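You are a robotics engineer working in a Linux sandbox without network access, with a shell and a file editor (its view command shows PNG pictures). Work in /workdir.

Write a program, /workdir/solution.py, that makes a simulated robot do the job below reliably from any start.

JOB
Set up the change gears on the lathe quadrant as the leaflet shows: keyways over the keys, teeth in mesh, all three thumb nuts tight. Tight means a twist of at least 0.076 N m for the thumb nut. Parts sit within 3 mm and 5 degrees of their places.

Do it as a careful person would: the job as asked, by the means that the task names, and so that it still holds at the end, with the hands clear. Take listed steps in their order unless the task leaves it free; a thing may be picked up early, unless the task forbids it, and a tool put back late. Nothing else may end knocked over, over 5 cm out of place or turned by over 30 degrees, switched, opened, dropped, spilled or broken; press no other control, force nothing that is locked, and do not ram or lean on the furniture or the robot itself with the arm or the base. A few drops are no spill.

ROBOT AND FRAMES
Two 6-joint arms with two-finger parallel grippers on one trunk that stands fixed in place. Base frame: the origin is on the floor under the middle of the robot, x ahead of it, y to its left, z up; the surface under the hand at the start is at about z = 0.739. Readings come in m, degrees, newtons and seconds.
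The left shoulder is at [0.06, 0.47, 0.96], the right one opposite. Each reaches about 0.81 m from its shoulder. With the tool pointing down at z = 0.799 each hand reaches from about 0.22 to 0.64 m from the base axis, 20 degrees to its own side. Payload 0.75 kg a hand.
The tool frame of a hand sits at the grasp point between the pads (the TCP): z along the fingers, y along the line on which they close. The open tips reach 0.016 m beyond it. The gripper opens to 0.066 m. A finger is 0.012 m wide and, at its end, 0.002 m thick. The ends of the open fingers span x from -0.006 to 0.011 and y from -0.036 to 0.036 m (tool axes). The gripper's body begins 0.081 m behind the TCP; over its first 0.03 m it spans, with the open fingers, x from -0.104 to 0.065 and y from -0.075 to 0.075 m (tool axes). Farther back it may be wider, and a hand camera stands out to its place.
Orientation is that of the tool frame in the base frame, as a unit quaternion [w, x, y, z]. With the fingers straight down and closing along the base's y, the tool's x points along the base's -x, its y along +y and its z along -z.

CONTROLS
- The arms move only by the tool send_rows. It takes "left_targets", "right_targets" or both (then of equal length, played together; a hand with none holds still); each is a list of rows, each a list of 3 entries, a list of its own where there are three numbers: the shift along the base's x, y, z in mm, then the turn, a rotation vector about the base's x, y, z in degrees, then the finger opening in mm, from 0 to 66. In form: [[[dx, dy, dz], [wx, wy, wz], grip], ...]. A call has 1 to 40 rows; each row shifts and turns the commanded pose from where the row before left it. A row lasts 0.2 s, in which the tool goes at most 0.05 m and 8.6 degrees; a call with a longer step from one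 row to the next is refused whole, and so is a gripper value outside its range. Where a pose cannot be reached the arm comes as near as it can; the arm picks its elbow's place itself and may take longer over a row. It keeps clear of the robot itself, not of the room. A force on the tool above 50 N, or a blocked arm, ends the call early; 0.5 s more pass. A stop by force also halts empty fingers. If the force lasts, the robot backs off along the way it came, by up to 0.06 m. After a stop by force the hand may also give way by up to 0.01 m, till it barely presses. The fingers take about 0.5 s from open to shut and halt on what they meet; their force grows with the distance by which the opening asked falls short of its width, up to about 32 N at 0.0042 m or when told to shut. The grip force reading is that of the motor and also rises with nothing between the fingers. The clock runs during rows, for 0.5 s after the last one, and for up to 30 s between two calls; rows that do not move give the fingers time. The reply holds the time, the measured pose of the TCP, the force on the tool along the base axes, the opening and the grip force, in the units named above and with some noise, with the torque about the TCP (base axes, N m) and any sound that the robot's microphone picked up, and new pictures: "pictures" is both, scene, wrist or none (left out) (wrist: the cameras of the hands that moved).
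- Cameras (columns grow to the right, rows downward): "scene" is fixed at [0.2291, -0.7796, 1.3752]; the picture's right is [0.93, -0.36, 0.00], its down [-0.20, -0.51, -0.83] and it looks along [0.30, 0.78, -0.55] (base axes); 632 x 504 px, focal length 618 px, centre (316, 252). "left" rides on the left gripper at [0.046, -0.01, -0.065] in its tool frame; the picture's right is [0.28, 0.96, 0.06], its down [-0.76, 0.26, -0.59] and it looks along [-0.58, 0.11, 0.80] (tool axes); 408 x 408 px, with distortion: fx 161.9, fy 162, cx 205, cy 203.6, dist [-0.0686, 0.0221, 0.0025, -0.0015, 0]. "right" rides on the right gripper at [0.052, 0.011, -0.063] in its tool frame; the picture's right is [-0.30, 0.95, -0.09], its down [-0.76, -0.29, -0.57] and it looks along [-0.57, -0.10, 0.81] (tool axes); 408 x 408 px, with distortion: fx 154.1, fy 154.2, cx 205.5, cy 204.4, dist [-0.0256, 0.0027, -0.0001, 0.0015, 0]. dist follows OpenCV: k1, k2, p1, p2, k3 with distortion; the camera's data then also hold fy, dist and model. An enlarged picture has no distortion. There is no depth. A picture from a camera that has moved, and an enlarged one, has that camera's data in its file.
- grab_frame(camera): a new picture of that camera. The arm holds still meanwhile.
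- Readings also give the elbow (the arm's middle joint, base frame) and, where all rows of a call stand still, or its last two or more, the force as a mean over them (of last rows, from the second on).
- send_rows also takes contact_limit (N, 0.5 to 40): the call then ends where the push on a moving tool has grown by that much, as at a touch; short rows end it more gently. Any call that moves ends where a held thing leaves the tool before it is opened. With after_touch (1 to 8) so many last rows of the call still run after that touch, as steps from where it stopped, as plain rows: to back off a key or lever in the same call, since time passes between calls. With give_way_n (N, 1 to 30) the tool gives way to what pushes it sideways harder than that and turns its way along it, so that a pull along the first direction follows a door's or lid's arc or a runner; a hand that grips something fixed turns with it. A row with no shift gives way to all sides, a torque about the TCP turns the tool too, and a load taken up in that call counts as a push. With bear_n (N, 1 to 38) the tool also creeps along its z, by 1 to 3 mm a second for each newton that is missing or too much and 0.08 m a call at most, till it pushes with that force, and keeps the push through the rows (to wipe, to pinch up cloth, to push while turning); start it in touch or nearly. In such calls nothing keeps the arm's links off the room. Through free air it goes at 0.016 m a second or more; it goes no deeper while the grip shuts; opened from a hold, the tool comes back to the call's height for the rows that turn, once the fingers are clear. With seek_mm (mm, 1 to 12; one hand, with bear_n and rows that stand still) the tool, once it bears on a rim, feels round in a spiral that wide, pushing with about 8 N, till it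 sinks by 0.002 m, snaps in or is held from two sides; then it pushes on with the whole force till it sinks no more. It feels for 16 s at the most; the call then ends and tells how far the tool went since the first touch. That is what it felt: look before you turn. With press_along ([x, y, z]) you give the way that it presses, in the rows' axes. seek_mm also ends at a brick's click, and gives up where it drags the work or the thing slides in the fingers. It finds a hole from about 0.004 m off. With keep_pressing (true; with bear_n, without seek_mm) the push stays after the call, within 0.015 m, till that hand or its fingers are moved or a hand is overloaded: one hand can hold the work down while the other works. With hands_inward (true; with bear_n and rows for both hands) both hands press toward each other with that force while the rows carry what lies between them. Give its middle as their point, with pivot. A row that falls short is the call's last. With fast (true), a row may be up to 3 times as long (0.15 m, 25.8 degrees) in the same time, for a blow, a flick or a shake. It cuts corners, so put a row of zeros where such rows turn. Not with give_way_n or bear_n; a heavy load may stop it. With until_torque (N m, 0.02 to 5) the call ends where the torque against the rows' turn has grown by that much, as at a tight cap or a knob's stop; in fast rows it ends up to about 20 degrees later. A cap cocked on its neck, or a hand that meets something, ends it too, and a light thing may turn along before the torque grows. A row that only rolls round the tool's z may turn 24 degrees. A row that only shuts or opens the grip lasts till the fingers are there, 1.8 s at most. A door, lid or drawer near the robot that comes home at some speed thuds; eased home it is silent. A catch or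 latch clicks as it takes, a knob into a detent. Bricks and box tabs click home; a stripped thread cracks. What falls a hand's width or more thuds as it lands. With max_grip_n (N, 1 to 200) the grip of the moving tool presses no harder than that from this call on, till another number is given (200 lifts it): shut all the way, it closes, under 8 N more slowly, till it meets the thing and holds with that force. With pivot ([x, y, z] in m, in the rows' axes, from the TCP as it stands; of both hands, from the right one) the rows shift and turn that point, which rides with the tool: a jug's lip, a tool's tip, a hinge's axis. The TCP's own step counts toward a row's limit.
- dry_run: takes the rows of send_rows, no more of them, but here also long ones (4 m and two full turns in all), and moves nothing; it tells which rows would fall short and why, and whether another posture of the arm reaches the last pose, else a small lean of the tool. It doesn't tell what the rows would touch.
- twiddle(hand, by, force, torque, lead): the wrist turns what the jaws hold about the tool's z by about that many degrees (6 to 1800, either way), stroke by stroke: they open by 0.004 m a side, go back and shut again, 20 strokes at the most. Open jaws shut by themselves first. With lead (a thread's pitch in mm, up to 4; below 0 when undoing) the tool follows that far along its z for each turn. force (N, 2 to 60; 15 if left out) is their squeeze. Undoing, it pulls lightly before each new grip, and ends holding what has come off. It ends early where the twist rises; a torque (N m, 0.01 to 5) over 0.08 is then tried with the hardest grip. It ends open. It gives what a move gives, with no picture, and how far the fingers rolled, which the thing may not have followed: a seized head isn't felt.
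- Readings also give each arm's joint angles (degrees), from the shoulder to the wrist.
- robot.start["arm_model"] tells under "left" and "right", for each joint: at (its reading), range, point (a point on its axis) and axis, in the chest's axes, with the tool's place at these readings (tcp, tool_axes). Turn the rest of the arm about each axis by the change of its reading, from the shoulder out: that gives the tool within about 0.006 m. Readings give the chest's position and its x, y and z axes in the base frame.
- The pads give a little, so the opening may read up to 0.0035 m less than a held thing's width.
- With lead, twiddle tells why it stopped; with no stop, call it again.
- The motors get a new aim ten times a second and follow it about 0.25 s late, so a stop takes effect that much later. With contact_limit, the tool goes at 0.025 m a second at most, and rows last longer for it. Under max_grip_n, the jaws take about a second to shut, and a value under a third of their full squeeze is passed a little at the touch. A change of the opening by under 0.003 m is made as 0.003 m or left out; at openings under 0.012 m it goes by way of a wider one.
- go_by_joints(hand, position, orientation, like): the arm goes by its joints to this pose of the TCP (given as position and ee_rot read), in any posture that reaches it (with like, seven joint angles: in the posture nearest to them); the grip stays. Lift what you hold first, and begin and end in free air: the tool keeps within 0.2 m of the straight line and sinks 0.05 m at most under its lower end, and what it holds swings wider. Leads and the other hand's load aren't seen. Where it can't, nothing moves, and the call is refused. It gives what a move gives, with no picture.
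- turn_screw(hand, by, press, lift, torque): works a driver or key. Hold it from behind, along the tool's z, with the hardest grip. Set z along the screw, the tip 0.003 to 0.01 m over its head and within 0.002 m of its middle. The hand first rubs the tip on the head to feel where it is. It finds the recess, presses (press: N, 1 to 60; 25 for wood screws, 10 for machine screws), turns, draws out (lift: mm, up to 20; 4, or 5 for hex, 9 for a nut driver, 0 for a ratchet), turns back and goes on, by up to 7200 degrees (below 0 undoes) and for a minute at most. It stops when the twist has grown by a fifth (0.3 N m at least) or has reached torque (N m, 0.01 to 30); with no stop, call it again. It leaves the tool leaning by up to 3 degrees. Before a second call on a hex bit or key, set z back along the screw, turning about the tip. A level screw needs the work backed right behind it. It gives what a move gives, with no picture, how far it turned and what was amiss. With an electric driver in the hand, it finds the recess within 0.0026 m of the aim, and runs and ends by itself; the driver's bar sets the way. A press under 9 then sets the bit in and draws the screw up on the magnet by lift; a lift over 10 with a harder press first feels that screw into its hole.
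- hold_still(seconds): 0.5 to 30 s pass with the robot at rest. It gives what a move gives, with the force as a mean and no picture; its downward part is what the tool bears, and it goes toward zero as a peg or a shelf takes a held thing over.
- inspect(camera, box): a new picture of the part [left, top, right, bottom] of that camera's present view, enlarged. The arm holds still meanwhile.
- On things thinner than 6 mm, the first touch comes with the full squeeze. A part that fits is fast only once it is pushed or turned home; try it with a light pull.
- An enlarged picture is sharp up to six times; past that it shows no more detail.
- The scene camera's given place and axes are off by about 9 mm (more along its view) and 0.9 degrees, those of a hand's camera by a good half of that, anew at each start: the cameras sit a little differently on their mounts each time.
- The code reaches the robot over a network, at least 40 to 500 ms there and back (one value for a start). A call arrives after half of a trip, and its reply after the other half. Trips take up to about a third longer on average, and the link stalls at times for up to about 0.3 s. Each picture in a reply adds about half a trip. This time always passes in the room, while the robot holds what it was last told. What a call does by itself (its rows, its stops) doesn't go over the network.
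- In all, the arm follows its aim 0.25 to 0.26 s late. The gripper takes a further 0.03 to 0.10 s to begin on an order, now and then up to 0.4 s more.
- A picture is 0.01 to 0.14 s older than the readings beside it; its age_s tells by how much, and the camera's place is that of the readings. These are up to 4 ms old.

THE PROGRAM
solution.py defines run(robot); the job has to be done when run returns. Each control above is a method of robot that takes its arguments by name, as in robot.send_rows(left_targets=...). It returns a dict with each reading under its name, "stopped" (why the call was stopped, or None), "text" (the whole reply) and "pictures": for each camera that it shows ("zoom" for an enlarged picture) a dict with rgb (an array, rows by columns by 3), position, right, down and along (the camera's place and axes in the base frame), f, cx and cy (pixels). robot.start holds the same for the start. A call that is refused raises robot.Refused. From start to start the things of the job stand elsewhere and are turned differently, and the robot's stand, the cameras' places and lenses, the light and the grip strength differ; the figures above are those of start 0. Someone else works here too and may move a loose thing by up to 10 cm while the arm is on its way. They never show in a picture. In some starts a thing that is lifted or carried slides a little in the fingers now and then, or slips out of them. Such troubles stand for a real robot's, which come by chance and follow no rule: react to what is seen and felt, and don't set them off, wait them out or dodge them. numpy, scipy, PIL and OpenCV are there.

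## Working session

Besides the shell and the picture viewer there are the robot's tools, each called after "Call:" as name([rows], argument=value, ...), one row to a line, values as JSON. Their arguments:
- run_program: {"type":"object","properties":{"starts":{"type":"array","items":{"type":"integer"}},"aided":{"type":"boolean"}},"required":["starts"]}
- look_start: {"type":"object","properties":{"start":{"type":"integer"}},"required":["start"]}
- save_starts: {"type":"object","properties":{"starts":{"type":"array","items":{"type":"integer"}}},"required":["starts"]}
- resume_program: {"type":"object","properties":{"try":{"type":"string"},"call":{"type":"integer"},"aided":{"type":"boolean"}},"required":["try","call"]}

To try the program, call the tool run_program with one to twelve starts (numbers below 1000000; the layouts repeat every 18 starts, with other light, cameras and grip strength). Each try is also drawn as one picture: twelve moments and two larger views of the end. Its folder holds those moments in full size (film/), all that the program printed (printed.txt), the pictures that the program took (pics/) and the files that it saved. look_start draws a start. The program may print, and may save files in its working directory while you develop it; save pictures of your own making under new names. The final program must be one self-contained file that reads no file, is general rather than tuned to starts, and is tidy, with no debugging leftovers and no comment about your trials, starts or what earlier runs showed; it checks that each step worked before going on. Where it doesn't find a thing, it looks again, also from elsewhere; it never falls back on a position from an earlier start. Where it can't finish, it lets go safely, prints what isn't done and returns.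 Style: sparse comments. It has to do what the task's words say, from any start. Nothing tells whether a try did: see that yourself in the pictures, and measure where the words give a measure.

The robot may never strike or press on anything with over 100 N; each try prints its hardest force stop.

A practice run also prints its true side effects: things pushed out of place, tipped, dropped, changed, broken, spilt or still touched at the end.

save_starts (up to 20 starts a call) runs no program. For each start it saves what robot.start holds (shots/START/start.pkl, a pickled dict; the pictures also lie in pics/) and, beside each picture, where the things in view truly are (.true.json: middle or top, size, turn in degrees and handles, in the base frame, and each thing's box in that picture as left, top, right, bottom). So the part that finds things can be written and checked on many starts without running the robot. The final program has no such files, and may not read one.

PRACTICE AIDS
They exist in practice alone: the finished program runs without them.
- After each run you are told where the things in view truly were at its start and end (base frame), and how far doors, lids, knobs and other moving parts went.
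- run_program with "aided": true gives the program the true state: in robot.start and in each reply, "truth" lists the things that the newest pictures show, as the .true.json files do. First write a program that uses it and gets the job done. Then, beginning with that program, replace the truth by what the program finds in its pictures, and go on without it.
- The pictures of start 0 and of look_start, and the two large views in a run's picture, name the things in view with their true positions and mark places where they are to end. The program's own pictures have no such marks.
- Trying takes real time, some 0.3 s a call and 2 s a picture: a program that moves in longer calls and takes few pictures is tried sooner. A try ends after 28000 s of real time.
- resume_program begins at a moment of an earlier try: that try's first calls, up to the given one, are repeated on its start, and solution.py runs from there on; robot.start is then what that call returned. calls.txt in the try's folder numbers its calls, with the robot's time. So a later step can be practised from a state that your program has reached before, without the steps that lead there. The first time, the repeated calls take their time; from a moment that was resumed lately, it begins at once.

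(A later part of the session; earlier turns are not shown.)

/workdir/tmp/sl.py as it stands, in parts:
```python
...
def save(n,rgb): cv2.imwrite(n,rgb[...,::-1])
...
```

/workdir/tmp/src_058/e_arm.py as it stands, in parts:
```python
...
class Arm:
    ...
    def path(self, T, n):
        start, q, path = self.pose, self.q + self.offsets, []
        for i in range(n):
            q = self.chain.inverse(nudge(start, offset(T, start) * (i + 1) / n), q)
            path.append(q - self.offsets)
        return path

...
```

Call:
run_program(starts=[112,113,114,115,116,117,118,119,120,121,122,123])

```text
start 112: the program ran to its end; ended at 2039 s after 1422 calls; force stops 0; side effects: none; picture: runs/059_start112/film.png
truly, at the start (base frame, m): lathe quadrant middle [0.544, 0.021, 0.77], turned -95.0 degrees; keyed bush middle [0.649, 0.345, 0.771], turned 80.0 degrees; keyed bush middle [0.35, 0.302, 0.758], turned 118.0 degrees; keyed bush middle [0.42, 0.223, 0.771], turned 90.0 degrees; small steel gear middle [0.585, 0.323, 0.773], turned 142.0 degrees; large iron gear middle [0.58, 0.22, 0.773], turned 133.0 degrees; small brass gear middle [0.659, -0.288, 0.773], turned -11.0 degrees; large fibre gear middle [0.638, -0.389, 0.773], turned 95.0 degrees; gear spacer middle [0.5, 0.275, 0.773], turned 177.0 degrees; gear spacer middle [0.568, -0.322, 0.773], turned 168.0 degrees; thumb nut middle [0.492, -0.239, 0.766], turned -176.0 degrees; thumb nut middle [0.407, -0.113, 0.754], turned -8.0 degrees; thumb nut middle [0.461, -0.281, 0.766], turned -22.0 degrees; gear parts board middle [0.578, -0.324, 0.76], turned -102.0 degrees; gear parts board middle [0.51, 0.275, 0.76], turned -93.0 degrees
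truly, at the end (base frame, m): lathe quadrant middle [0.547, 0.019, 0.77], turned -95.0 degrees; keyed bush middle [0.539, 0.012, 0.775], turned -97.0 degrees; keyed bush middle [0.551, 0.09, 0.775], turned -96.0 degrees; keyed bush middle [0.562, 0.048, 0.775], turned -95.0 degrees; small steel gear middle [0.551, 0.09, 0.772], turned -95.0 degrees; large iron gear middle [0.562, 0.048, 0.772], turned -95.0 degrees; small brass gear middle [0.562, 0.048, 0.781], turned -95.0 degrees; large fibre gear middle [0.539, 0.012, 0.781], turned -98.0 degrees; gear spacer middle [0.539, 0.012, 0.772], turned -97.0 degrees; gear spacer middle [0.551, 0.09, 0.781], turned -95.0 degrees; thumb nut middle [0.562, 0.048, 0.793], turned -90.0 degrees; thumb nut middle [0.551, 0.09, 0.793], turned 59.0 degrees; thumb nut middle [0.539, 0.012, 0.793], turned 60.0 degrees; gear parts board middle [0.51, 0.275, 0.76], turned -93.0 degrees; gear parts board middle [0.576, -0.324, 0.76], turned -102.0 degrees; brown postal box left front ear middle [0.286, -0.771, 0.749], turned to 0.0 degrees (shut 90.0, open 0.0)
truly, parts that move: brown postal box left front ear turns from 90 (shut) to 0 (open) degrees: 0 at the start, 0 to 0 on the way, 0 at the end; brown postal box left side turns from 90 (shut) to 0 (open) degrees: 0 at the start, 0 to 0 on the way, 0 at the end; brown postal box left lid wing turns from 90 (shut) to 0 (open) degrees: 0 at the start, 0 to 0 on the way, 0 at the end

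start 113: the program ran to its end; ended at 2293 s after 1439 calls; force stops 0; side effects: none; picture: runs/059_start113/film.png
truly, at the start (base frame, m): lathe quadrant middle [0.548, -0.043, 0.771], turned -96.0 degrees; keyed bush middle [0.585, 0.347, 0.77], turned -35.0 degrees; keyed bush middle [0.59, 0.14, 0.77], turned 55.0 degrees; keyed bush middle [0.481, 0.193, 0.77], turned 117.0 degrees; small steel gear middle [0.612, -0.305, 0.772], turned -123.0 degrees; large iron gear middle [0.645, 0.186, 0.772], turned -128.0 degrees; small brass gear middle [0.668, 0.286, 0.772], turned -170.0 degrees; large fibre gear middle [0.604, -0.408, 0.772], turned -10.0 degrees; gear spacer middle [0.576, 0.254, 0.772], turned 167.0 degrees; gear spacer middle [0.525, -0.35, 0.772], turned 149.0 degrees; thumb nut middle [0.437, -0.293, 0.766], turned 115.0 degrees; thumb nut middle [0.397, -0.382, 0.766], turned -142.0 degrees; thumb nut middle [0.44, -0.154, 0.753], turned 99.0 degrees; gear parts board middle [0.586, 0.252, 0.759], turned -103.0 degrees; gear parts board middle [0.536, -0.351, 0.759], turned -94.0 degrees
truly, at the end (base frame, m): lathe quadrant middle [0.55, -0.042, 0.771], turned -95.0 degrees; keyed bush middle [0.541, -0.05, 0.776], turned -100.0 degrees; keyed bush middle [0.567, -0.01, 0.776], turned -95.0 degrees; keyed bush middle [0.555, 0.035, 0.776], turned -94.0 degrees; small steel gear middle [0.555, 0.035, 0.773], turned -94.0 degrees; large iron gear middle [0.567, -0.01, 0.773], turned -96.0 degrees; small brass gear middle [0.567, -0.01, 0.783], turned -97.0 degrees; large fibre gear middle [0.541, -0.05, 0.783], turned -99.0 degrees; gear spacer middle [0.555, 0.035, 0.783], turned -93.0 degrees; thumb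 nut middle [0.567, -0.01, 0.796], turned -92.0 degrees; thumb nut middle [0.541, -0.049, 0.796], turned 54.0 degrees; thumb nut middle [0.555, 0.036, 0.796], turned -92.0 degrees; gear parts board middle [0.536, -0.351, 0.759], turned -94.0 degrees; brown postal box left side middle [0.285, -0.787, 0.748], turned to 0.0 degrees (shut 90.0, open 0.0); gear parts board middle [0.585, 0.253, 0.759], turned -103.0 degrees; brown postal box left back ear middle [0.375, -0.793, 0.748], turned to 0.0 degrees (shut 90.0, open 0.0)
truly, parts that move: brown postal box left lid wing turns from 90 (shut) to 0 (open) degrees: 0 at the start, 0 to 0 on the way, 0 at the end; brown postal box left side turns from 90 (shut) to 0 (open) degrees: 0 at the start, 0 to 0 on the way, 0 at the end; brown postal box left back ear turns from 90 (shut) to 0 (open) degrees: 0 at the start, 0 to 0 on the way, 0 at the end

start 114: the program ran to its end; ended at 2368 s after 1436 calls; force stops 1, the hardest at 50 N; side effects: none; picture: runs/059_start114/film.png
truly, at the start (base frame, m): lathe quadrant middle [0.596, -0.023, 0.772], turned -73.0 degrees; keyed bush middle [0.604, 0.424, 0.76], turned 38.0 degrees; keyed bush middle [0.541, 0.129, 0.76], turned -5.0 degrees; keyed bush middle [0.437, 0.231, 0.773], turned -34.0 degrees; small steel gear middle [0.59, 0.332, 0.775], turned 154.0 degrees; large iron gear middle [0.588, 0.229, 0.775], turned 136.0 degrees; small brass gear middle [0.617, -0.223, 0.775], turned -58.0 degrees; large fibre gear middle [0.646, -0.322, 0.775], turned -107.0 degrees; gear spacer middle [0.507, 0.282, 0.775], turned 1.0 degrees; gear spacer middle [0.553, -0.296, 0.775], turned -163.0 degrees; thumb nut middle [0.444,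 -0.256, 0.768], turned 163.0 degrees; thumb nut middle [0.471, -0.422, 0.768], turned 45.0 degrees; thumb nut middle [0.538, -0.223, 0.768], turned -117.0 degrees; gear parts board middle [0.562, -0.293, 0.762], turned -73.0 degrees; gear parts board middle [0.517, 0.282, 0.762], turned -91.0 degrees
truly, at the end (base frame, m): lathe quadrant middle [0.593, -0.022, 0.772], turned -71.0 degrees; keyed bush middle [0.596, 0.011, 0.777], turned -71.0 degrees; keyed bush middle [0.569, 0.044, 0.777], turned -71.0 degrees; small steel gear middle [0.568, 0.045, 0.774], turned -71.0 degrees; large iron gear middle [0.596, 0.011, 0.774], turned -71.0 degrees; small brass gear middle [0.596, 0.011, 0.783], turned -69.0 degrees; large fibre gear middle [0.589, -0.032, 0.783], turned -77.0 degrees; gear spacer middle [0.568, 0.044, 0.783], turned -68.0 degrees; gear spacer middle [0.589, -0.032, 0.774], turned -76.0 degrees; thumb nut middle [0.569, 0.044, 0.795], turned 14.0 degrees; thumb nut middle [0.589, -0.032, 0.795], turned -90.0 degrees; thumb nut middle [0.596, 0.011, 0.795], turned 85.0 degrees; gear parts board middle [0.517, 0.281, 0.762], turned -91.0 degrees; gear parts board middle [0.562, -0.294, 0.762], turned -73.0 degrees; brown postal box left side middle [0.36, -0.761, 0.751], turned to 0.0 degrees (shut 90.0, open 0.0); brown postal box left back ear middle [0.45, -0.76, 0.751], turned to 0.0 degrees (shut 90.0, open 0.0)
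truly, parts that move: brown postal box left lid wing turns from 90 (shut) to 0 (open) degrees: 0 at the start, 0 to 0 on the way, 0 at the end; brown postal box left side turns from 90 (shut) to 0 (open) degrees: 0 at the start, 0 to 0 on the way, 0 at the end; brown postal box left back ear turns from 90 (shut) to 0 (open) degrees: 0 at the start, 0 to 0 on the way, 0 at the end

start 115: the program ran to its end; ended at 2079 s after 1442 calls; force stops 0; side effects: none; picture: runs/059_start115/film.png
truly, at the start (base frame, m): lathe quadrant middle [0.529, -0.007, 0.768], turned -59.0 degrees; keyed bush middle [0.497, 0.246, 0.768], turned -51.0 degrees; keyed bush middle [0.432, 0.298, 0.768], turned -171.0 degrees; keyed bush middle [0.468, 0.166, 0.768], turned -174.0 degrees; small steel gear middle [0.618, 0.31, 0.77], turned -154.0 degrees; large iron gear middle [0.634, 0.208, 0.77], turned 25.0 degrees; small brass gear middle [0.596, -0.267, 0.77], turned -179.0 degrees; large fibre gear middle [0.598, -0.37, 0.77], turned -99.0 degrees; gear spacer middle [0.545, 0.245, 0.77], turned -135.0 degrees; gear spacer middle [0.514, -0.321, 0.77], turned -179.0 degrees; thumb nut middle [0.436, -0.24, 0.764], turned 69.0 degrees; thumb nut middle [0.391, -0.224, 0.764], turned -164.0 degrees; thumb nut middle [0.416, -0.28, 0.764], turned 33.0 degrees; gear parts board middle [0.525, -0.32, 0.757], turned -89.0 degrees; gear parts board middle [0.555, 0.247, 0.757], turned -81.0 degrees
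truly, at the end (base frame, m): lathe quadrant middle [0.531, -0.01, 0.768], turned -57.0 degrees; keyed bush middle [0.525, 0.023, 0.773], turned -58.0 degrees; keyed bush middle [0.529, -0.021, 0.773], turned -58.0 degrees; keyed bush middle [0.49, 0.05, 0.773], turned -58.0 degrees; small steel gear middle [0.49, 0.05, 0.77], turned -57.0 degrees; large iron gear middle [0.525, 0.024, 0.77], turned -58.0 degrees; small brass gear middle [0.525, 0.023, 0.779], turned -58.0 degrees; large fibre gear middle [0.529, -0.021, 0.779], turned -58.0 degrees; gear spacer middle [0.49, 0.05, 0.779], turned -58.0 degrees; thumb nut middle [0.525, 0.024, 0.792], turned -105.0 degrees; thumb nut middle [0.49, 0.05, 0.792], turned 35.0 degrees; thumb nut middle [0.529, -0.02, 0.792], turned -116.0 degrees; gear parts board middle [0.525, -0.32, 0.757], turned -89.0 degrees; gear parts board middle [0.555, 0.247, 0.757], turned -81.0 degrees; brown postal box left front ear middle [0.223, -0.77, 0.746], turned to 0.0 degrees (shut 90.0, open 0.0); brown postal box left side middle [0.315, -0.773, 0.746], turned to 0.0 degrees (shut 90.0, open 0.0)
truly, parts that move: brown postal box left front ear turns from 90 (shut) to 0 (open) degrees: 0 at the start, 0 to 0 on the way, 0 at the end; brown postal box left side turns from 90 (shut) to 0 (open) degrees: 0 at the start, 0 to 0 on the way, 0 at the end

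start 116: the program ran to its end; ended at 1816 s after 1280 calls; force stops 0; side effects: none; picture: runs/059_start116/film.png
truly, at the start (base frame, m): lathe quadrant middle [0.483, -0.041, 0.776], turned -78.0 degrees; keyed bush middle [0.363, 0.356, 0.762], turned 71.0 degrees; keyed bush middle [0.415, 0.15, 0.762], turned 173.0 degrees; keyed bush middle [0.44, 0.23, 0.774], turned 163.0 degrees; small steel gear middle [0.609, -0.284, 0.774], turned 51.0 degrees; large iron gear middle [0.58, -0.375, 0.774], turned 103.0 degrees; small brass gear middle [0.603, 0.345, 0.774], turned 136.0 degrees; large fibre gear middle [0.608, 0.25, 0.774], turned 87.0 degrees; gear spacer middle [0.53, 0.294, 0.774], turned 155.0 degrees; gear spacer middle [0.522, -0.306, 0.774], turned 162.0 degrees; thumb nut middle [0.465, -0.221, 0.769], turned 18.0 degrees; thumb nut middle [0.371, -0.178, 0.757], turned 9.0 degrees; thumb nut middle [0.592, -0.117, 0.757], turned -176.0 degrees; gear parts board middle [0.531, -0.309, 0.761], turned -108.0 degrees; gear parts board middle [0.539, 0.294, 0.761], turned -87.0 degrees
truly, at the end (base frame, m): lathe quadrant middle [0.485, -0.042, 0.776], turned -78.0 degrees; keyed bush middle [0.479, -0.052, 0.781], turned -80.0 degrees; keyed bush middle [0.466, 0.035, 0.781], turned -77.0 degrees; keyed bush middle [0.492, -0.006, 0.781], turned -78.0 degrees; small steel gear middle [0.466, 0.035, 0.777], turned -77.0 degrees; large iron gear middle [0.492, -0.006, 0.777], turned -78.0 degrees; small brass gear middle [0.492, -0.006, 0.788], turned -79.0 degrees; large fibre gear middle [0.479, -0.053, 0.788], turned -81.0 degrees; gear spacer middle [0.466, 0.035, 0.788], turned -77.0 degrees; thumb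 nut middle [0.492, -0.006, 0.801], turned -147.0 degrees; thumb nut middle [0.466, 0.035, 0.801], turned -171.0 degrees; thumb nut middle [0.479, -0.052, 0.801], turned -30.0 degrees; gear parts board middle [0.531, -0.309, 0.761], turned -108.0 degrees; gear parts board middle [0.539, 0.294, 0.761], turned -87.0 degrees; brown postal box left side middle [0.31, -0.742, 0.751], turned to 0.0 degrees (shut 90.0, open 0.0); brown postal box left front ear middle [0.219, -0.744, 0.751], turned to 0.0 degrees (shut 90.0, open 0.0)
truly, parts that move: brown postal box left front ear turns from 90 (shut) to 0 (open) degrees: 0 at the start, 0 to 0 on the way, 0 at the end; brown postal box left lid wing turns from 90 (shut) to 0 (open) degrees: 0 at the start, 0 to 0 on the way, 0 at the end; brown postal box left side turns from 90 (shut) to 0 (open) degrees: 0 at the start, 0 to 0 on the way, 0 at the end

start 117: the program ran to its end; ended at 2049 s after 1428 calls; force stops 0; side effects: none; picture: runs/059_start117/film.png
truly, at the start (base frame, m): lathe quadrant middle [0.544, -0.04, 0.771], turned -125.0 degrees; keyed bush middle [0.416, 0.061, 0.759], turned -94.0 degrees; keyed bush middle [0.454, 0.34, 0.77], turned -6.0 degrees; keyed bush middle [0.454, 0.217, 0.77], turned 36.0 degrees; small steel gear middle [0.613, 0.299, 0.772], turned 176.0 degrees; large iron gear middle [0.643, -0.366, 0.772], turned -34.0 degrees; small brass gear middle [0.633, -0.27, 0.772], turned 170.0 degrees; large fibre gear middle [0.605, 0.203, 0.772], turned -148.0 degrees; gear spacer middle [0.532, 0.257, 0.772], turned 176.0 degrees; gear spacer middle [0.562, -0.326, 0.772], turned -174.0 degrees; thumb nut middle [0.463, -0.26, 0.766],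 turned 99.0 degrees; thumb nut middle [0.323, -0.114, 0.754], turned -132.0 degrees; thumb nut middle [0.516, -0.208, 0.754], turned 14.0 degrees; gear parts board middle [0.542, 0.256, 0.759], turned -94.0 degrees; gear parts board middle [0.571, -0.325, 0.759], turned -84.0 degrees
truly, at the end (base frame, m): lathe quadrant middle [0.547, -0.041, 0.771], turned -127.0 degrees; keyed bush middle [0.588, 0.017, 0.776], turned -125.0 degrees; keyed bush middle [0.536, -0.043, 0.776], turned -129.0 degrees; keyed bush middle [0.576, -0.025, 0.776], turned -129.0 degrees; small steel gear middle [0.588, 0.018, 0.772], turned -126.0 degrees; large iron gear middle [0.575, -0.025, 0.772], turned -130.0 degrees; small brass gear middle [0.576, -0.025, 0.782], turned -130.0 degrees; large fibre gear middle [0.536, -0.043, 0.782], turned -127.0 degrees; gear spacer middle [0.589, 0.018, 0.782], turned -126.0 degrees; thumb nut middle [0.588, 0.018, 0.794], turned 110.0 degrees; thumb nut middle [0.576, -0.024, 0.794], turned -3.0 degrees; gear parts board middle [0.542, 0.256, 0.759], turned -94.0 degrees; gear parts board middle [0.571, -0.325, 0.759], turned -84.0 degrees; brown postal box left side middle [0.325, -0.774, 0.749], turned to 0.0 degrees (shut 90.0, open 0.0); brown postal box left back ear middle [0.415, -0.773, 0.749], turned to 0.0 degrees (shut 90.0, open 0.0)
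truly, parts that move: brown postal box left side turns from 90 (shut) to 0 (open) degrees: 0 at the start, 0 to 0 on the way, 0 at the end; brown postal box left back ear turns from 90 (shut) to 0 (open) degrees: 0 at the start, 0 to 0 on the way, 0 at the end

start 118: the program ran to its end; ended at 2369 s after 1490 calls; force stops 0; side effects: none; picture: runs/059_start118/film.png
truly, at the start (base frame, m): lathe quadrant middle [0.541, 0.028, 0.759], turned -73.0 degrees; keyed bush middle [0.437, 0.255, 0.746], turned -109.0 degrees; keyed bush middle [0.492, 0.33, 0.757], turned -41.0 degrees; keyed bush middle [0.515, 0.265, 0.757], turned 43.0 degrees; small steel gear middle [0.676, 0.377, 0.758], turned -78.0 degrees; large iron gear middle [0.629, -0.31, 0.758], turned 101.0 degrees; small brass gear middle [0.617, -0.216, 0.758], turned -49.0 degrees; large fibre gear middle [0.666, 0.283, 0.758], turned -90.0 degrees; gear spacer middle [0.596, 0.338, 0.758], turned -104.0 degrees; gear spacer middle [0.548, -0.273, 0.758], turned -173.0 degrees; thumb nut middle [0.461, -0.243, 0.753], turned 45.0 degrees; thumb nut middle [0.433, -0.069, 0.741], turned 173.0 degrees; thumb nut middle [0.428, -0.165, 0.746], turned -168.0 degrees; gear parts board middle [0.557, -0.271, 0.745], turned -83.0 degrees; gear parts board middle [0.605, 0.337, 0.745], turned -96.0 degrees
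truly, at the end (base frame, m): lathe quadrant middle [0.542, 0.027, 0.759], turned -74.0 degrees; keyed bush middle [0.519, 0.103, 0.765], turned -74.0 degrees; keyed bush middle [0.547, 0.063, 0.765], turned -75.0 degrees; small steel gear middle [0.519, 0.103, 0.761], turned -72.0 degrees; large iron gear middle [0.547, 0.063, 0.761], turned -76.0 degrees; small brass gear middle [0.547, 0.064, 0.771], turned -77.0 degrees; large fibre gear middle [0.537, 0.016, 0.771], turned -77.0 degrees; gear spacer middle [0.519, 0.102, 0.771], turned -72.0 degrees; thumb nut middle [0.537, 0.016, 0.785], turned -127.0 degrees; thumb nut middle [0.519, 0.103, 0.785], turned -23.0 degrees; thumb nut middle [0.547, 0.064, 0.785], turned -120.0 degrees; brown postal box left front ear middle [0.207, -0.685, 0.735], turned to 0.0 degrees (shut 90.0, open 0.0); brown postal box left side middle [0.298, -0.691, 0.735], turned to 0.0 degrees (shut 90.0, open 0.0); brown postal box left back ear middle [0.388, -0.696, 0.735], turned to 0.0 degrees (shut 90.0, open 0.0); gear parts board middle [0.557, -0.271, 0.745], turned -83.0 degrees; gear parts board middle [0.602, 0.337, 0.745], turned -96.0 degrees
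truly, parts that move: brown postal box left front ear turns from 90 (shut) to 0 (open) degrees: 0 at the start, 0 to 0 on the way, 0 at the end; brown postal box left side turns from 90 (shut) to 0 (open) degrees: 0 at the start, 0 to 0 on the way, 0 at the end; brown postal box left back ear turns from 90 (shut) to 0 (open) degrees: 0 at the start, 0 to 0 on the way, 0 at the end

start 119: the program ran to its end; ended at 2144 s after 1387 calls; force stops 0; side effects: none; picture: runs/059_start119/film.png
truly, at the start (base frame, m): lathe quadrant middle [0.511, -0.021, 0.771], turned -60.0 degrees; keyed bush middle [0.463, 0.314, 0.769], turned -109.0 degrees; keyed bush middle [0.4, 0.159, 0.758], turned -30.0 degrees; keyed bush middle [0.454, 0.262, 0.769], turned -64.0 degrees; small steel gear middle [0.64, -0.231, 0.769], turned -151.0 degrees; large iron gear middle [0.596, 0.226, 0.769], turned -170.0 degrees; small brass gear middle [0.62, 0.315, 0.769], turned -170.0 degrees; large fibre gear middle [0.66, -0.322, 0.769], turned -94.0 degrees; gear spacer middle [0.537, 0.29, 0.769], turned 165.0 degrees; thumb nut middle [0.499, -0.4, 0.764], turned 36.0 degrees; brown postal box left side middle [0.356, -0.756, 0.747], turned to 0.0 degrees (shut 90.0, open 0.0); brown postal box left front ear middle [0.265, -0.759, 0.747], turned to 0.0 degrees (shut 90.0, open 0.0); brown postal box left back ear middle [0.446, -0.753, 0.747], turned to 0.0 degrees (shut 90.0, open 0.0); brown postal box middle [0.36, -0.857, 0.747], turned -88.0 degrees; brown postal box front wall middle [0.269, -0.86, 0.747], turned to -0.0 degrees (shut 90.0, open 0.0); brown postal box wall top middle [0.246, -0.86, 0.747], turned to 0.0 degrees (shut 90.0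, open 0.0)
truly, at the end (base frame, m): lathe quadrant middle [0.508, -0.026, 0.771], turned -59.0 degrees; keyed bush middle [0.506, -0.038, 0.776], turned -64.0 degrees; keyed bush middle [0.465, 0.041, 0.776], turned -60.0 degrees; keyed bush middle [0.503, 0.01, 0.776], turned -58.0 degrees; small steel gear middle [0.465, 0.04, 0.772], turned -59.0 degrees; large iron gear middle [0.503, 0.011, 0.772], turned -57.0 degrees; small brass gear middle [0.503, 0.01, 0.783], turned -57.0 degrees; large fibre gear middle [0.506, -0.038, 0.783], turned -64.0 degrees; gear spacer middle [0.465, 0.04, 0.783], turned -59.0 degrees; thumb nut middle [0.503, 0.011, 0.796], turned -126.0 degrees; thumb nut middle [0.506, -0.038, 0.796], turned -3.0 degrees; thumb nut middle [0.465, 0.041, 0.796], turned -2.0 degrees; gear parts board middle [0.545, 0.288, 0.756], turned -105.0 degrees; brown postal box left front ear middle [0.265, -0.759, 0.747], turned to 0.0 degrees (shut 90.0, open 0.0); brown postal box left side middle [0.356, -0.756, 0.747], turned to 0.0 degrees (shut 90.0, open 0.0); gear parts board middle [0.586, -0.29, 0.756], turned -77.0 degrees
truly, parts that move: brown postal box left side turns from 90 (shut) to 0 (open) degrees: 0 at the start, 0 to 0 on the way, 0 at the end; brown postal box left front ear turns from 90 (shut) to 0 (open) degrees: 0 at the start, 0 to 0 on the way, 0 at the end; brown postal box left back ear turns from 90 (shut) to 0 (open) degrees: 0 at the start, 0 to 0 on the way, 0 at the end; brown postal box front wall turns from 90 (shut) to 0 (open) degrees: -0 at the start, -0 to -0 on the way, -0 at the end; brown postal box wall top turns from 90 (shut) to 0 (open) degrees: 0 at the start, 0 to 0 on the way, 0 at the end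; brown postal box left lid wing turns from 90 (shut) to 0 (open) degrees: 0 at the start, 0 to 0 on the way, 0 at the end

start 120: the program ran to its end; ended at 2791 s after 1609 calls; force stops 0; side effects: none; picture: runs/059_start120/film.png
truly, at the start (base frame, m): lathe quadrant middle [0.56, -0.066, 0.757], turned -82.0 degrees; keyed bush middle [0.47, 0.257, 0.756], turned 134.0 degrees; keyed bush middle [0.438, 0.045, 0.743], turned -23.0 degrees; keyed bush middle [0.42, 0.189, 0.756], turned 12.0 degrees; small steel gear middle [0.673, -0.343, 0.757], turned 151.0 degrees; large iron gear middle [0.675, -0.446, 0.757], turned -39.0 degrees; small brass gear middle [0.607, 0.263, 0.757], turned 58.0 degrees; large fibre gear middle [0.586, 0.161, 0.757], turned -71.0 degrees; gear spacer middle [0.515, 0.228, 0.757], turned -68.0 degrees; gear spacer middle [0.591, -0.396, 0.757], turned 56.0 degrees; thumb nut middle [0.51, -0.346, 0.751], turned -157.0 degrees; thumb nut middle [0.44, -0.177, 0.738], turned -153.0 degrees; thumb nut middle [0.436, -0.339, 0.743], turned -95.0 degrees; gear parts board middle [0.602, -0.396, 0.743], turned -89.0 degrees; gear parts board middle [0.526, 0.226, 0.743], turned -101.0 degrees
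truly, at the end (base frame, m): lathe quadrant middle [0.559, -0.068, 0.757], turned -79.0 degrees; keyed bush middle [0.553, -0.078, 0.762], turned -82.0 degrees; keyed bush middle [0.567, -0.031, 0.762], turned -80.0 degrees; keyed bush middle [0.542, 0.011, 0.762], turned -79.0 degrees; small steel gear middle [0.542, 0.011, 0.758], turned -80.0 degrees; large iron gear middle [0.567, -0.032, 0.758], turned -81.0 degrees; small brass gear middle [0.568, -0.032, 0.769], turned -79.0 degrees; large fibre gear middle [0.553, -0.079, 0.769], turned -82.0 degrees; gear spacer middle [0.553, -0.078, 0.758], turned -82.0 degrees; gear spacer middle [0.543, 0.011, 0.769], turned -82.0 degrees; thumb nut middle [0.553, -0.078, 0.783], turned 154.0 degrees; thumb nut middle [0.542, 0.011, 0.783], turned 115.0 degrees; thumb nut middle [0.567, -0.031, 0.783], turned 97.0 degrees; gear parts board middle [0.525, 0.226, 0.743], turned -101.0 degrees; gear parts board middle [0.6, -0.396, 0.743], turned -89.0 degrees
truly, parts that move: brown postal box left lid wing turns from 90 (shut) to 0 (open) degrees: 0 at the start, 0 to 0 on the way, 0 at the end

start 121: the program ran to its end; ended at 2188 s after 1493 calls; force stops 0; side effects: none; picture: runs/059_start121/film.png
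truly, at the start (base frame, m): lathe quadrant middle [0.46, -0.097, 0.77], turned -80.0 degrees; keyed bush middle [0.532, 0.307, 0.769], turned 11.0 degrees; keyed bush middle [0.589, 0.346, 0.756], turned -118.0 degrees; keyed bush middle [0.503, 0.153, 0.769], turned 90.0 degrees; small steel gear middle [0.606, -0.307, 0.77], turned -175.0 degrees; large iron gear middle [0.595, -0.41, 0.77], turned 132.0 degrees; small brass gear middle [0.66, 0.248, 0.77], turned 166.0 degrees; large fibre gear middle [0.647, 0.146, 0.77], turned -175.0 degrees; gear spacer middle [0.572, 0.207, 0.77], turned 173.0 degrees; gear spacer middle [0.519, -0.349, 0.77], turned 174.0 degrees; thumb nut middle [0.433, -0.279, 0.764], turned 20.0 degrees; thumb nut middle [0.396, -0.485, 0.751], turned 104.0 degrees; thumb nut middle [0.674, -0.342, 0.764], turned -112.0 degrees; gear parts board middle [0.529, -0.35, 0.756], turned -96.0 degrees
truly, at the end (base frame, m): lathe quadrant middle [0.46, -0.093, 0.77], turned -80.0 degrees; keyed bush middle [0.468, -0.057, 0.775], turned -81.0 degrees; small steel gear middle [0.444, -0.015, 0.771], turned -79.0 degrees; large iron gear middle [0.468, -0.057, 0.771], turned -82.0 degrees; small brass gear middle [0.468, -0.057, 0.782], turned -82.0 degrees; large fibre gear middle [0.453, -0.104, 0.782], turned -82.0 degrees; gear spacer middle [0.453, -0.103, 0.771], turned -82.0 degrees; gear spacer middle [0.444, -0.014, 0.782], turned -81.0 degrees; thumb nut middle [0.444, -0.014, 0.796], turned 124.0 degrees; thumb nut middle [0.469, -0.057, 0.796], turned -119.0 degrees; thumb nut middle [0.453, -0.104, 0.796], turned -46.0 degrees; gear parts board middle [0.529, -0.35, 0.756], turned -96.0 degrees; brown postal box left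 side middle [0.253, -0.789, 0.745], turned to 0.0 degrees (shut 90.0, open 0.0); gear parts board middle [0.581, 0.205, 0.756], turned -97.0 degrees; brown postal box left back ear middle [0.343, -0.797, 0.745], turned to 0.0 degrees (shut 90.0, open 0.0)
truly, parts that move: brown postal box left side turns from 90 (shut) to 0 (open) degrees: 0 at the start, 0 to 0 on the way, 0 at the end; brown postal box left lid wing turns from 90 (shut) to 0 (open) degrees: 0 at the start, 0 to 0 on the way, 0 at the end; brown postal box left back ear turns from 90 (shut) to 0 (open) degrees: 0 at the start, 0 to 0 on the way, 0 at the end

start 122: the program ran to its end; ended at 2095 s after 1415 calls; force stops 0; side effects: none; picture: runs/059_start122/film.png
truly, at the start (base frame, m): lathe quadrant middle [0.532, 0.023, 0.757], turned -82.0 degrees; keyed bush middle [0.631, 0.408, 0.755], turned 71.0 degrees; keyed bush middle [0.414, 0.146, 0.743], turned -15.0 degrees; keyed bush middle [0.411, 0.289, 0.755], turned -157.0 degrees; small steel gear middle [0.574, 0.415, 0.756], turned 54.0 degrees; large iron gear middle [0.578, 0.312, 0.756], turned -85.0 degrees; small brass gear middle [0.65, -0.191, 0.756], turned 35.0 degrees; large fibre gear middle [0.668, -0.292, 0.756], turned -6.0 degrees; gear spacer middle [0.494, 0.361, 0.756], turned -146.0 degrees; gear spacer middle [0.578, -0.256, 0.756], turned -170.0 degrees; thumb nut middle [0.499, -0.224, 0.75], turned -134.0 degrees; thumb nut middle [0.465, -0.373, 0.75], turned 157.0 degrees; thumb nut middle [0.433, -0.032, 0.738], turned -170.0 degrees; gear parts board middle [0.588, -0.254, 0.742], turned -80.0 degrees
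truly, at the end (base frame, m): lathe quadrant middle [0.533, 0.023, 0.757], turned -82.0 degrees; keyed bush middle [0.525, 0.013, 0.762], turned -84.0 degrees; keyed bush middle [0.52, 0.104, 0.762], turned -80.0 degrees; keyed bush middle [0.543, 0.06, 0.762], turned -83.0 degrees; small steel gear middle [0.519, 0.104, 0.758], turned -80.0 degrees; large iron gear middle [0.543, 0.06, 0.758], turned -84.0 degrees; small brass gear middle [0.543, 0.06, 0.769], turned -83.0 degrees; large fibre gear middle [0.526, 0.012, 0.769], turned -84.0 degrees; gear spacer middle [0.519, 0.104, 0.769], turned -79.0 degrees; thumb nut middle [0.543, 0.06, 0.783], turned 68.0 degrees; thumb nut middle [0.526, 0.013, 0.783], turned 12.0 degrees; thumb nut middle [0.519, 0.104, 0.783], turned -63.0 degrees; gear parts board middle [0.504, 0.361, 0.742], turned -88.0 degrees; brown postal box left front ear middle [0.31, -0.728, 0.732], turned to 0.0 degrees (shut 90.0, open 0.0); brown postal box left side middle [0.402, -0.72, 0.732], turned to 0.0 degrees (shut 90.0, open 0.0); gear parts board middle [0.583, -0.256, 0.742], turned -80.0 degrees
truly, parts that move: brown postal box left back ear turns from 90 (shut) to 0 (open) degrees: 0 at the start, 0 to 0 on the way, 0 at the end; brown postal box left side turns from 90 (shut) to 0 (open) degrees: 0 at the start, 0 to 0 on the way, 0 at the end; brown postal box left front ear turns from 90 (shut) to 0 (open) degrees: 0 at the start, 0 to 0 on the way, 0 at the end

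start 123: the program ran to its end; ended at 2599 s after 1672 calls; force stops 0; side effects: none; picture: runs/059_start123/film.png
truly, at the start (base frame, m): lathe quadrant middle [0.57, -0.002, 0.76], turned -109.0 degrees; keyed bush middle [0.433, 0.048, 0.747], turned -11.0 degrees; keyed bush middle [0.464, 0.359, 0.747], turned 127.0 degrees; keyed bush middle [0.526, 0.234, 0.758], turned 170.0 degrees; small steel gear middle [0.608, -0.212, 0.759], turned 175.0 degrees; large iron gear middle [0.68, 0.238, 0.759], turned 174.0 degrees; small brass gear middle [0.692, 0.334, 0.759], turned -37.0 degrees; large fibre gear middle [0.63, -0.307, 0.759], turned -20.0 degrees; gear spacer middle [0.609, 0.296, 0.759], turned -39.0 degrees; gear spacer middle [0.544, -0.277, 0.759], turned -167.0 degrees; thumb nut middle [0.446, -0.246, 0.753], turned 82.0 degrees; thumb nut middle [0.42, -0.069, 0.742], turned -32.0 degrees; thumb nut middle [0.446, -0.325, 0.753], turned -66.0 degrees; gear parts board middle [0.553, -0.275, 0.746], turned -77.0 degrees
truly, at the end (base frame, m): lathe quadrant middle [0.569, 0.0, 0.76], turned -108.0 degrees; keyed bush middle [0.558, -0.006, 0.766], turned -109.0 degrees; keyed bush middle [0.594, 0.029, 0.766], turned -108.0 degrees; small steel gear middle [0.592, 0.079, 0.762], turned -108.0 degrees; large iron gear middle [0.594, 0.029, 0.762], turned -108.0 degrees; small brass gear middle [0.594, 0.029, 0.773], turned -109.0 degrees; large fibre gear middle [0.558, -0.006, 0.773], turned -111.0 degrees; gear spacer middle [0.592, 0.079, 0.773], turned -107.0 degrees; thumb nut middle [0.594, 0.029, 0.787], turned -36.0 degrees; thumb nut middle [0.592, 0.079, 0.787], turned -153.0 degrees; thumb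 nut middle [0.558, -0.006, 0.787], turned -168.0 degrees; brown postal box left front ear middle [0.192, -0.702, 0.735], turned to 0.0 degrees (shut 90.0, open 0.0); brown postal box left side middle [0.283, -0.711, 0.735], turned to 0.0 degrees (shut 90.0, open 0.0); brown postal box left back ear middle [0.372, -0.72, 0.735], turned to 0.0 degrees (shut 90.0, open 0.0); gear parts board middle [0.553, -0.276, 0.746], turned -77.0 degrees; gear parts board middle [0.618, 0.296, 0.746], turned -98.0 degrees
truly, parts that move: brown postal box left front ear turns from 90 (shut) to 0 (open) degrees: 0 at the start, 0 to 0 on the way, 0 at the end; brown postal box left back ear turns from 90 (shut) to 0 (open) degrees: 0 at the start, 0 to 0 on the way, 0 at the end; brown postal box left lid wing turns from 90 (shut) to 0 (open) degrees: 0 at the start, 0 to 0 on the way, 0 at the end; brown postal box left side turns from 90 (shut) to 0 (open) degrees: 0 at the start, 0 to 0 on the way, 0 at the end
```

```bash
cd /workdir; cmp solution.py tmp/solution_final_v2.py && echo same; wc solution.py; ls -d runs/059_*; for d in runs/059_start*; do echo "$d: $(wc -c < $d/printed.txt) bytes printed, $(wc -l < $d/calls.txt) calls; $(tail -1 $d/calls.txt | cut -c1-120)"; done; ls runs/059_start117
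```

```text
same
 1907 11725 91759 solution.py
runs/059_start112
runs/059_start113
runs/059_start114
runs/059_start115
runs/059_start116
runs/059_start117
runs/059_start118
runs/059_start119
runs/059_start120
runs/059_start121
runs/059_start122
runs/059_start123
runs/059_start112: 0 bytes printed, 1422 calls; 1422 2039.1 s send_rows
runs/059_start113: 0 bytes printed, 1439 calls; 1439 2292.8 s send_rows
runs/059_start114: 0 bytes printed, 1436 calls; 1436 2368.3 s send_rows
runs/059_start115: 0 bytes printed, 1442 calls; 1442 2078.6 s send_rows
runs/059_start116: 0 bytes printed, 1280 calls; 1280 1815.7 s send_rows
runs/059_start117: 0 bytes printed, 1428 calls; 1428 2049.0 s send_rows
runs/059_start118: 0 bytes printed, 1490 calls; 1490 2369.3 s send_rows
runs/059_start119: 0 bytes printed, 1387 calls; 1387 2144.1 s send_rows
runs/059_start120: 0 bytes printed, 1609 calls; 1609 2790.9 s send_rows
runs/059_start121: 0 bytes printed, 1493 calls; 1493 2188.0 s send_rows
runs/059_start122: 0 bytes printed, 1415 calls; 1415 2094.9 s send_rows
runs/059_start123: 0 bytes printed, 1672 calls; 1672 2599.2 s send_rows
calls.txt
film
film.png
pics
printed.txt
solution.py
```

View /workdir/runs/059_start117/film.png

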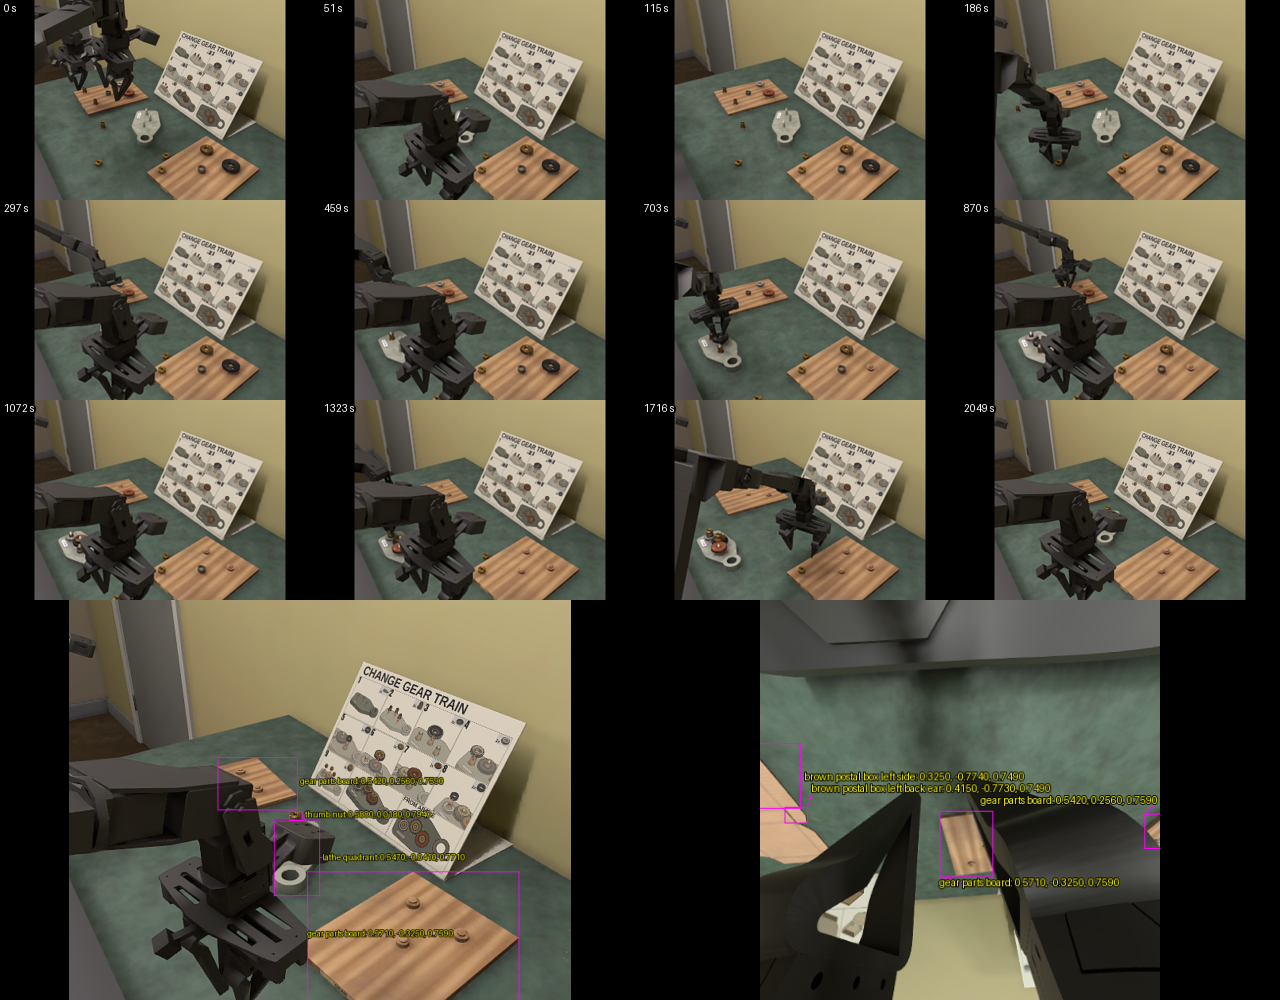

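```bash
cd /workdir; ls runs/059_start117/film; ls runs/059_start117/pics | tail -20; sed -n 1,140p solution.py
```

```text
00_0s.png
01_51s.png
02_115s.png
03_186s.png
04_297s.png
05_459s.png
06_703s.png
07_870s.png
08_1072s.png
09_1323s.png
10_1716s.png
11_2049s.png
926_zoom.json
926_zoom.png
927_zoom.json
927_zoom.png
943_zoom.json
943_zoom.png
944_zoom.json
944_zoom.png
959_zoom.json
959_zoom.png
960_zoom.json
960_zoom.png
972_zoom.json
972_zoom.png
973_zoom.json
973_zoom.png
986_zoom.json
986_zoom.png
987_zoom.json
987_zoom.png
"""Sets up the change gears on the lathe quadrant. Lengths are in mm, angles in degrees."""
import contextlib
import copy
import itertools

import cv2
import numpy as np
from numpy.linalg import inv, norm
from scipy.optimize import minimize
from scipy.spatial import ConvexHull
from scipy.spatial.transform import Rotation

X, Y, Z = np.eye(3)


class Setback(Exception):
    """A step did not work, but may at another try."""


class Failure(Exception):
    """The job cannot be finished."""


# ---------------------------------------------------------------- geometry

def rot(v):
    return Rotation.from_rotvec(np.radians(v)).as_matrix()


def rotvec(R):
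    return np.degrees(Rotation.from_matrix(R[:3, :3]).as_rotvec())


def pose(p=(0, 0, 0), R=np.eye(3)):
    T = np.eye(4)
    T[:3, :3], T[:3, 3] = R[:3, :3], p
    return T


def spin(a):
    return pose(R=rot(a * Z))


def apply(T, P):
    return np.asarray(P) @ T[:3, :3].T + T[:3, 3]


def nudge(T, d):
    """T shifted by d[:3] and turned about its own origin by d[3:], in the parent's axes."""
    return pose(T[:3, 3] + d[:3], rot(d[3:6]) @ T[:3, :3])


def offset(T, base):
    return np.r_[T[:3, 3] - base[:3, 3], rotvec(T[:3, :3] @ base[:3, :3].T)]


def raised(T, dz):
    return pose(T[:3, 3] + dz * Z, T)


def around(p, r):
    return p + np.array(list(itertools.product((-1, 1), repeat=3))) * r


def unit(v):
    return v / np.maximum(norm(v, axis=-1, keepdims=True), 1e-9)


def wrap(a, period=360.0):
    return (a + period / 2) % period - period / 2


def heading(v):
    return np.degrees(np.arctan2(v[1], v[0]))


def angle(a, b):
    return np.degrees(np.arctan2(norm(np.cross(a, b)), np.dot(a, b)))


def level(T):
    return pose(T[:3, 3], spin(heading(T[:3, 0])))


# ---------------------------------------------------------------- fitting shapes to pictures

class View:
    """An undistorted picture. `T` is the camera's pose as told, `hidden` marks pixels to ignore."""

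    def __init__(self, pic):
        self.rgb, self.f = pic["rgb"], pic["f"]
        self.c = np.array([pic["cx"], pic["cy"]]) - 0.5
        self.size = np.array(self.rgb.shape[1::-1])
        axes = np.array([pic["right"], pic["down"], pic["along"]]).T
        self.T = pose(np.array(pic["position"]) * 1000, Rotation.from_matrix(axes).as_matrix())
        self.hidden = np.zeros(self.rgb.shape[:2], np.uint8)
        log = cv2.log(cv2.GaussianBlur(self.rgb.astype(np.float32), (0, 0), 0.8) + 20)
        self.tone = cv2.transform(log, np.float32([[.3, .55, .15], [1.2, -1.2, 0], [.4, .4, -.8]]))
        self.maps, self.q = {}, None

    def uv(self, P):
        return self.f * P[..., :2] / np.maximum(P[..., 2:], 1.0) + self.c

    def rays(self, uv):
        d = (np.asarray(uv, float) - self.c) / self.f
        return unit(np.concatenate([d, np.ones_like(d[..., :1])], -1))

    def shows(self, uv):
        i = np.clip(uv, 0, self.size - 1).round().astype(int)
        return ((uv > 2) & (uv < self.size - 3)).all(-1) & (self.hidden[i[..., 1], i[..., 0]] == 0)

    def hide(self, uv):
        hull = cv2.convexHull(np.int32(np.clip(uv, -30000, 30000)))
        cv2.fillConvexPoly(self.hidden, hull, 1)
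        cv2.polylines(self.hidden, [hull], True, 1, 7)

    def hide_edges(self, T, edges, width):
        ends = apply(T, edges[:, None, :3] + edges[:, None, 3:] * [[-1.3], [1.3]])
        for (a, b), depth in zip(self.uv(ends).round().astype(int).tolist(), ends[:, 0, 2]):
            cv2.line(self.hidden, a, b, 1, int(width * self.f / depth) + 2)

    def sample(self, uv, image=None):
        grid = np.float32(uv).reshape(-1, uv.shape[-2], 2)
        out = cv2.remap(self.tone if image is None else image, grid, None, cv2.INTER_LINEAR,
                        borderMode=cv2.BORDER_REPLICATE)
        return out.reshape(uv.shape[:-1] + out.shape[2:])

    def project(self, T, edges):
        P = apply(T, edges[:, :3])
        uv = self.uv(P)
        t = unit(self.uv(P + 0.01 * edges[:, 3:6] @ T[:3, :3].T) - uv)
        return P, uv, np.c_[-t[:, 1], t[:, 0]]

    def edge_maps(self, step):
        """Evidence for an edge in each of eight directions, on a grid of `step` pixels."""
        if step not in self.maps:
            tone = cv2.GaussianBlur(self.tone, (0, 0), max(0.3 * step, step - 2.2))
            gx, gy = cv2.Sobel(tone, -1, 1, 0) / 8, cv2.Sobel(tone, -1, 0, 1) / 8
            xx, xy, yy = (cv2.transform(g, np.ones((1, 3))) for g in (gx * gx, gx * gy, gy * gy))
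            power, maps = xx + yy + 1e-9, []
```

```bash
cd /workdir; python3 - <<'E'
import glob,re,os
from PIL import Image, ImageDraw
fs=sorted(glob.glob('runs/059_start117/pics/*.png'),key=lambda f:int(os.path.basename(f).split('_')[0]))
print(len(fs),[os.path.basename(f) for f in fs[-24:]])
sel=fs[-12:]
W=Image.new('RGB',(4*400,3*400))
for i,f in enumerate(sel):
    im=Image.open(f).convert('RGB'); im.thumbnail((400,400)); ImageDraw.Draw(im).text((4,4),os.path.basename(f),fill=(255,255,0))
    W.paste(im,(i%4*400,i//4*400))
W.save('tmp/last117.png')
E
```

```text
296 ['1294_zoom.png', '1308_zoom.png', '1309_zoom.png', '1321_zoom.png', '1322_zoom.png', '1335_zoom.png', '1336_zoom.png', '1348_zoom.png', '1349_zoom.png', '1396_zoom.png', '1397_zoom.png', '1405_zoom.png', '1406_zoom.png', '1419_zoom.png', '1424_zoom.png', '1434_zoom.png', '1437_zoom.png', '1467_zoom.png', '1471_zoom.png', '1472_zoom.png', '1476_zoom.png', '1480_zoom.png', '1493_zoom.png', '1494_zoom.png']
```

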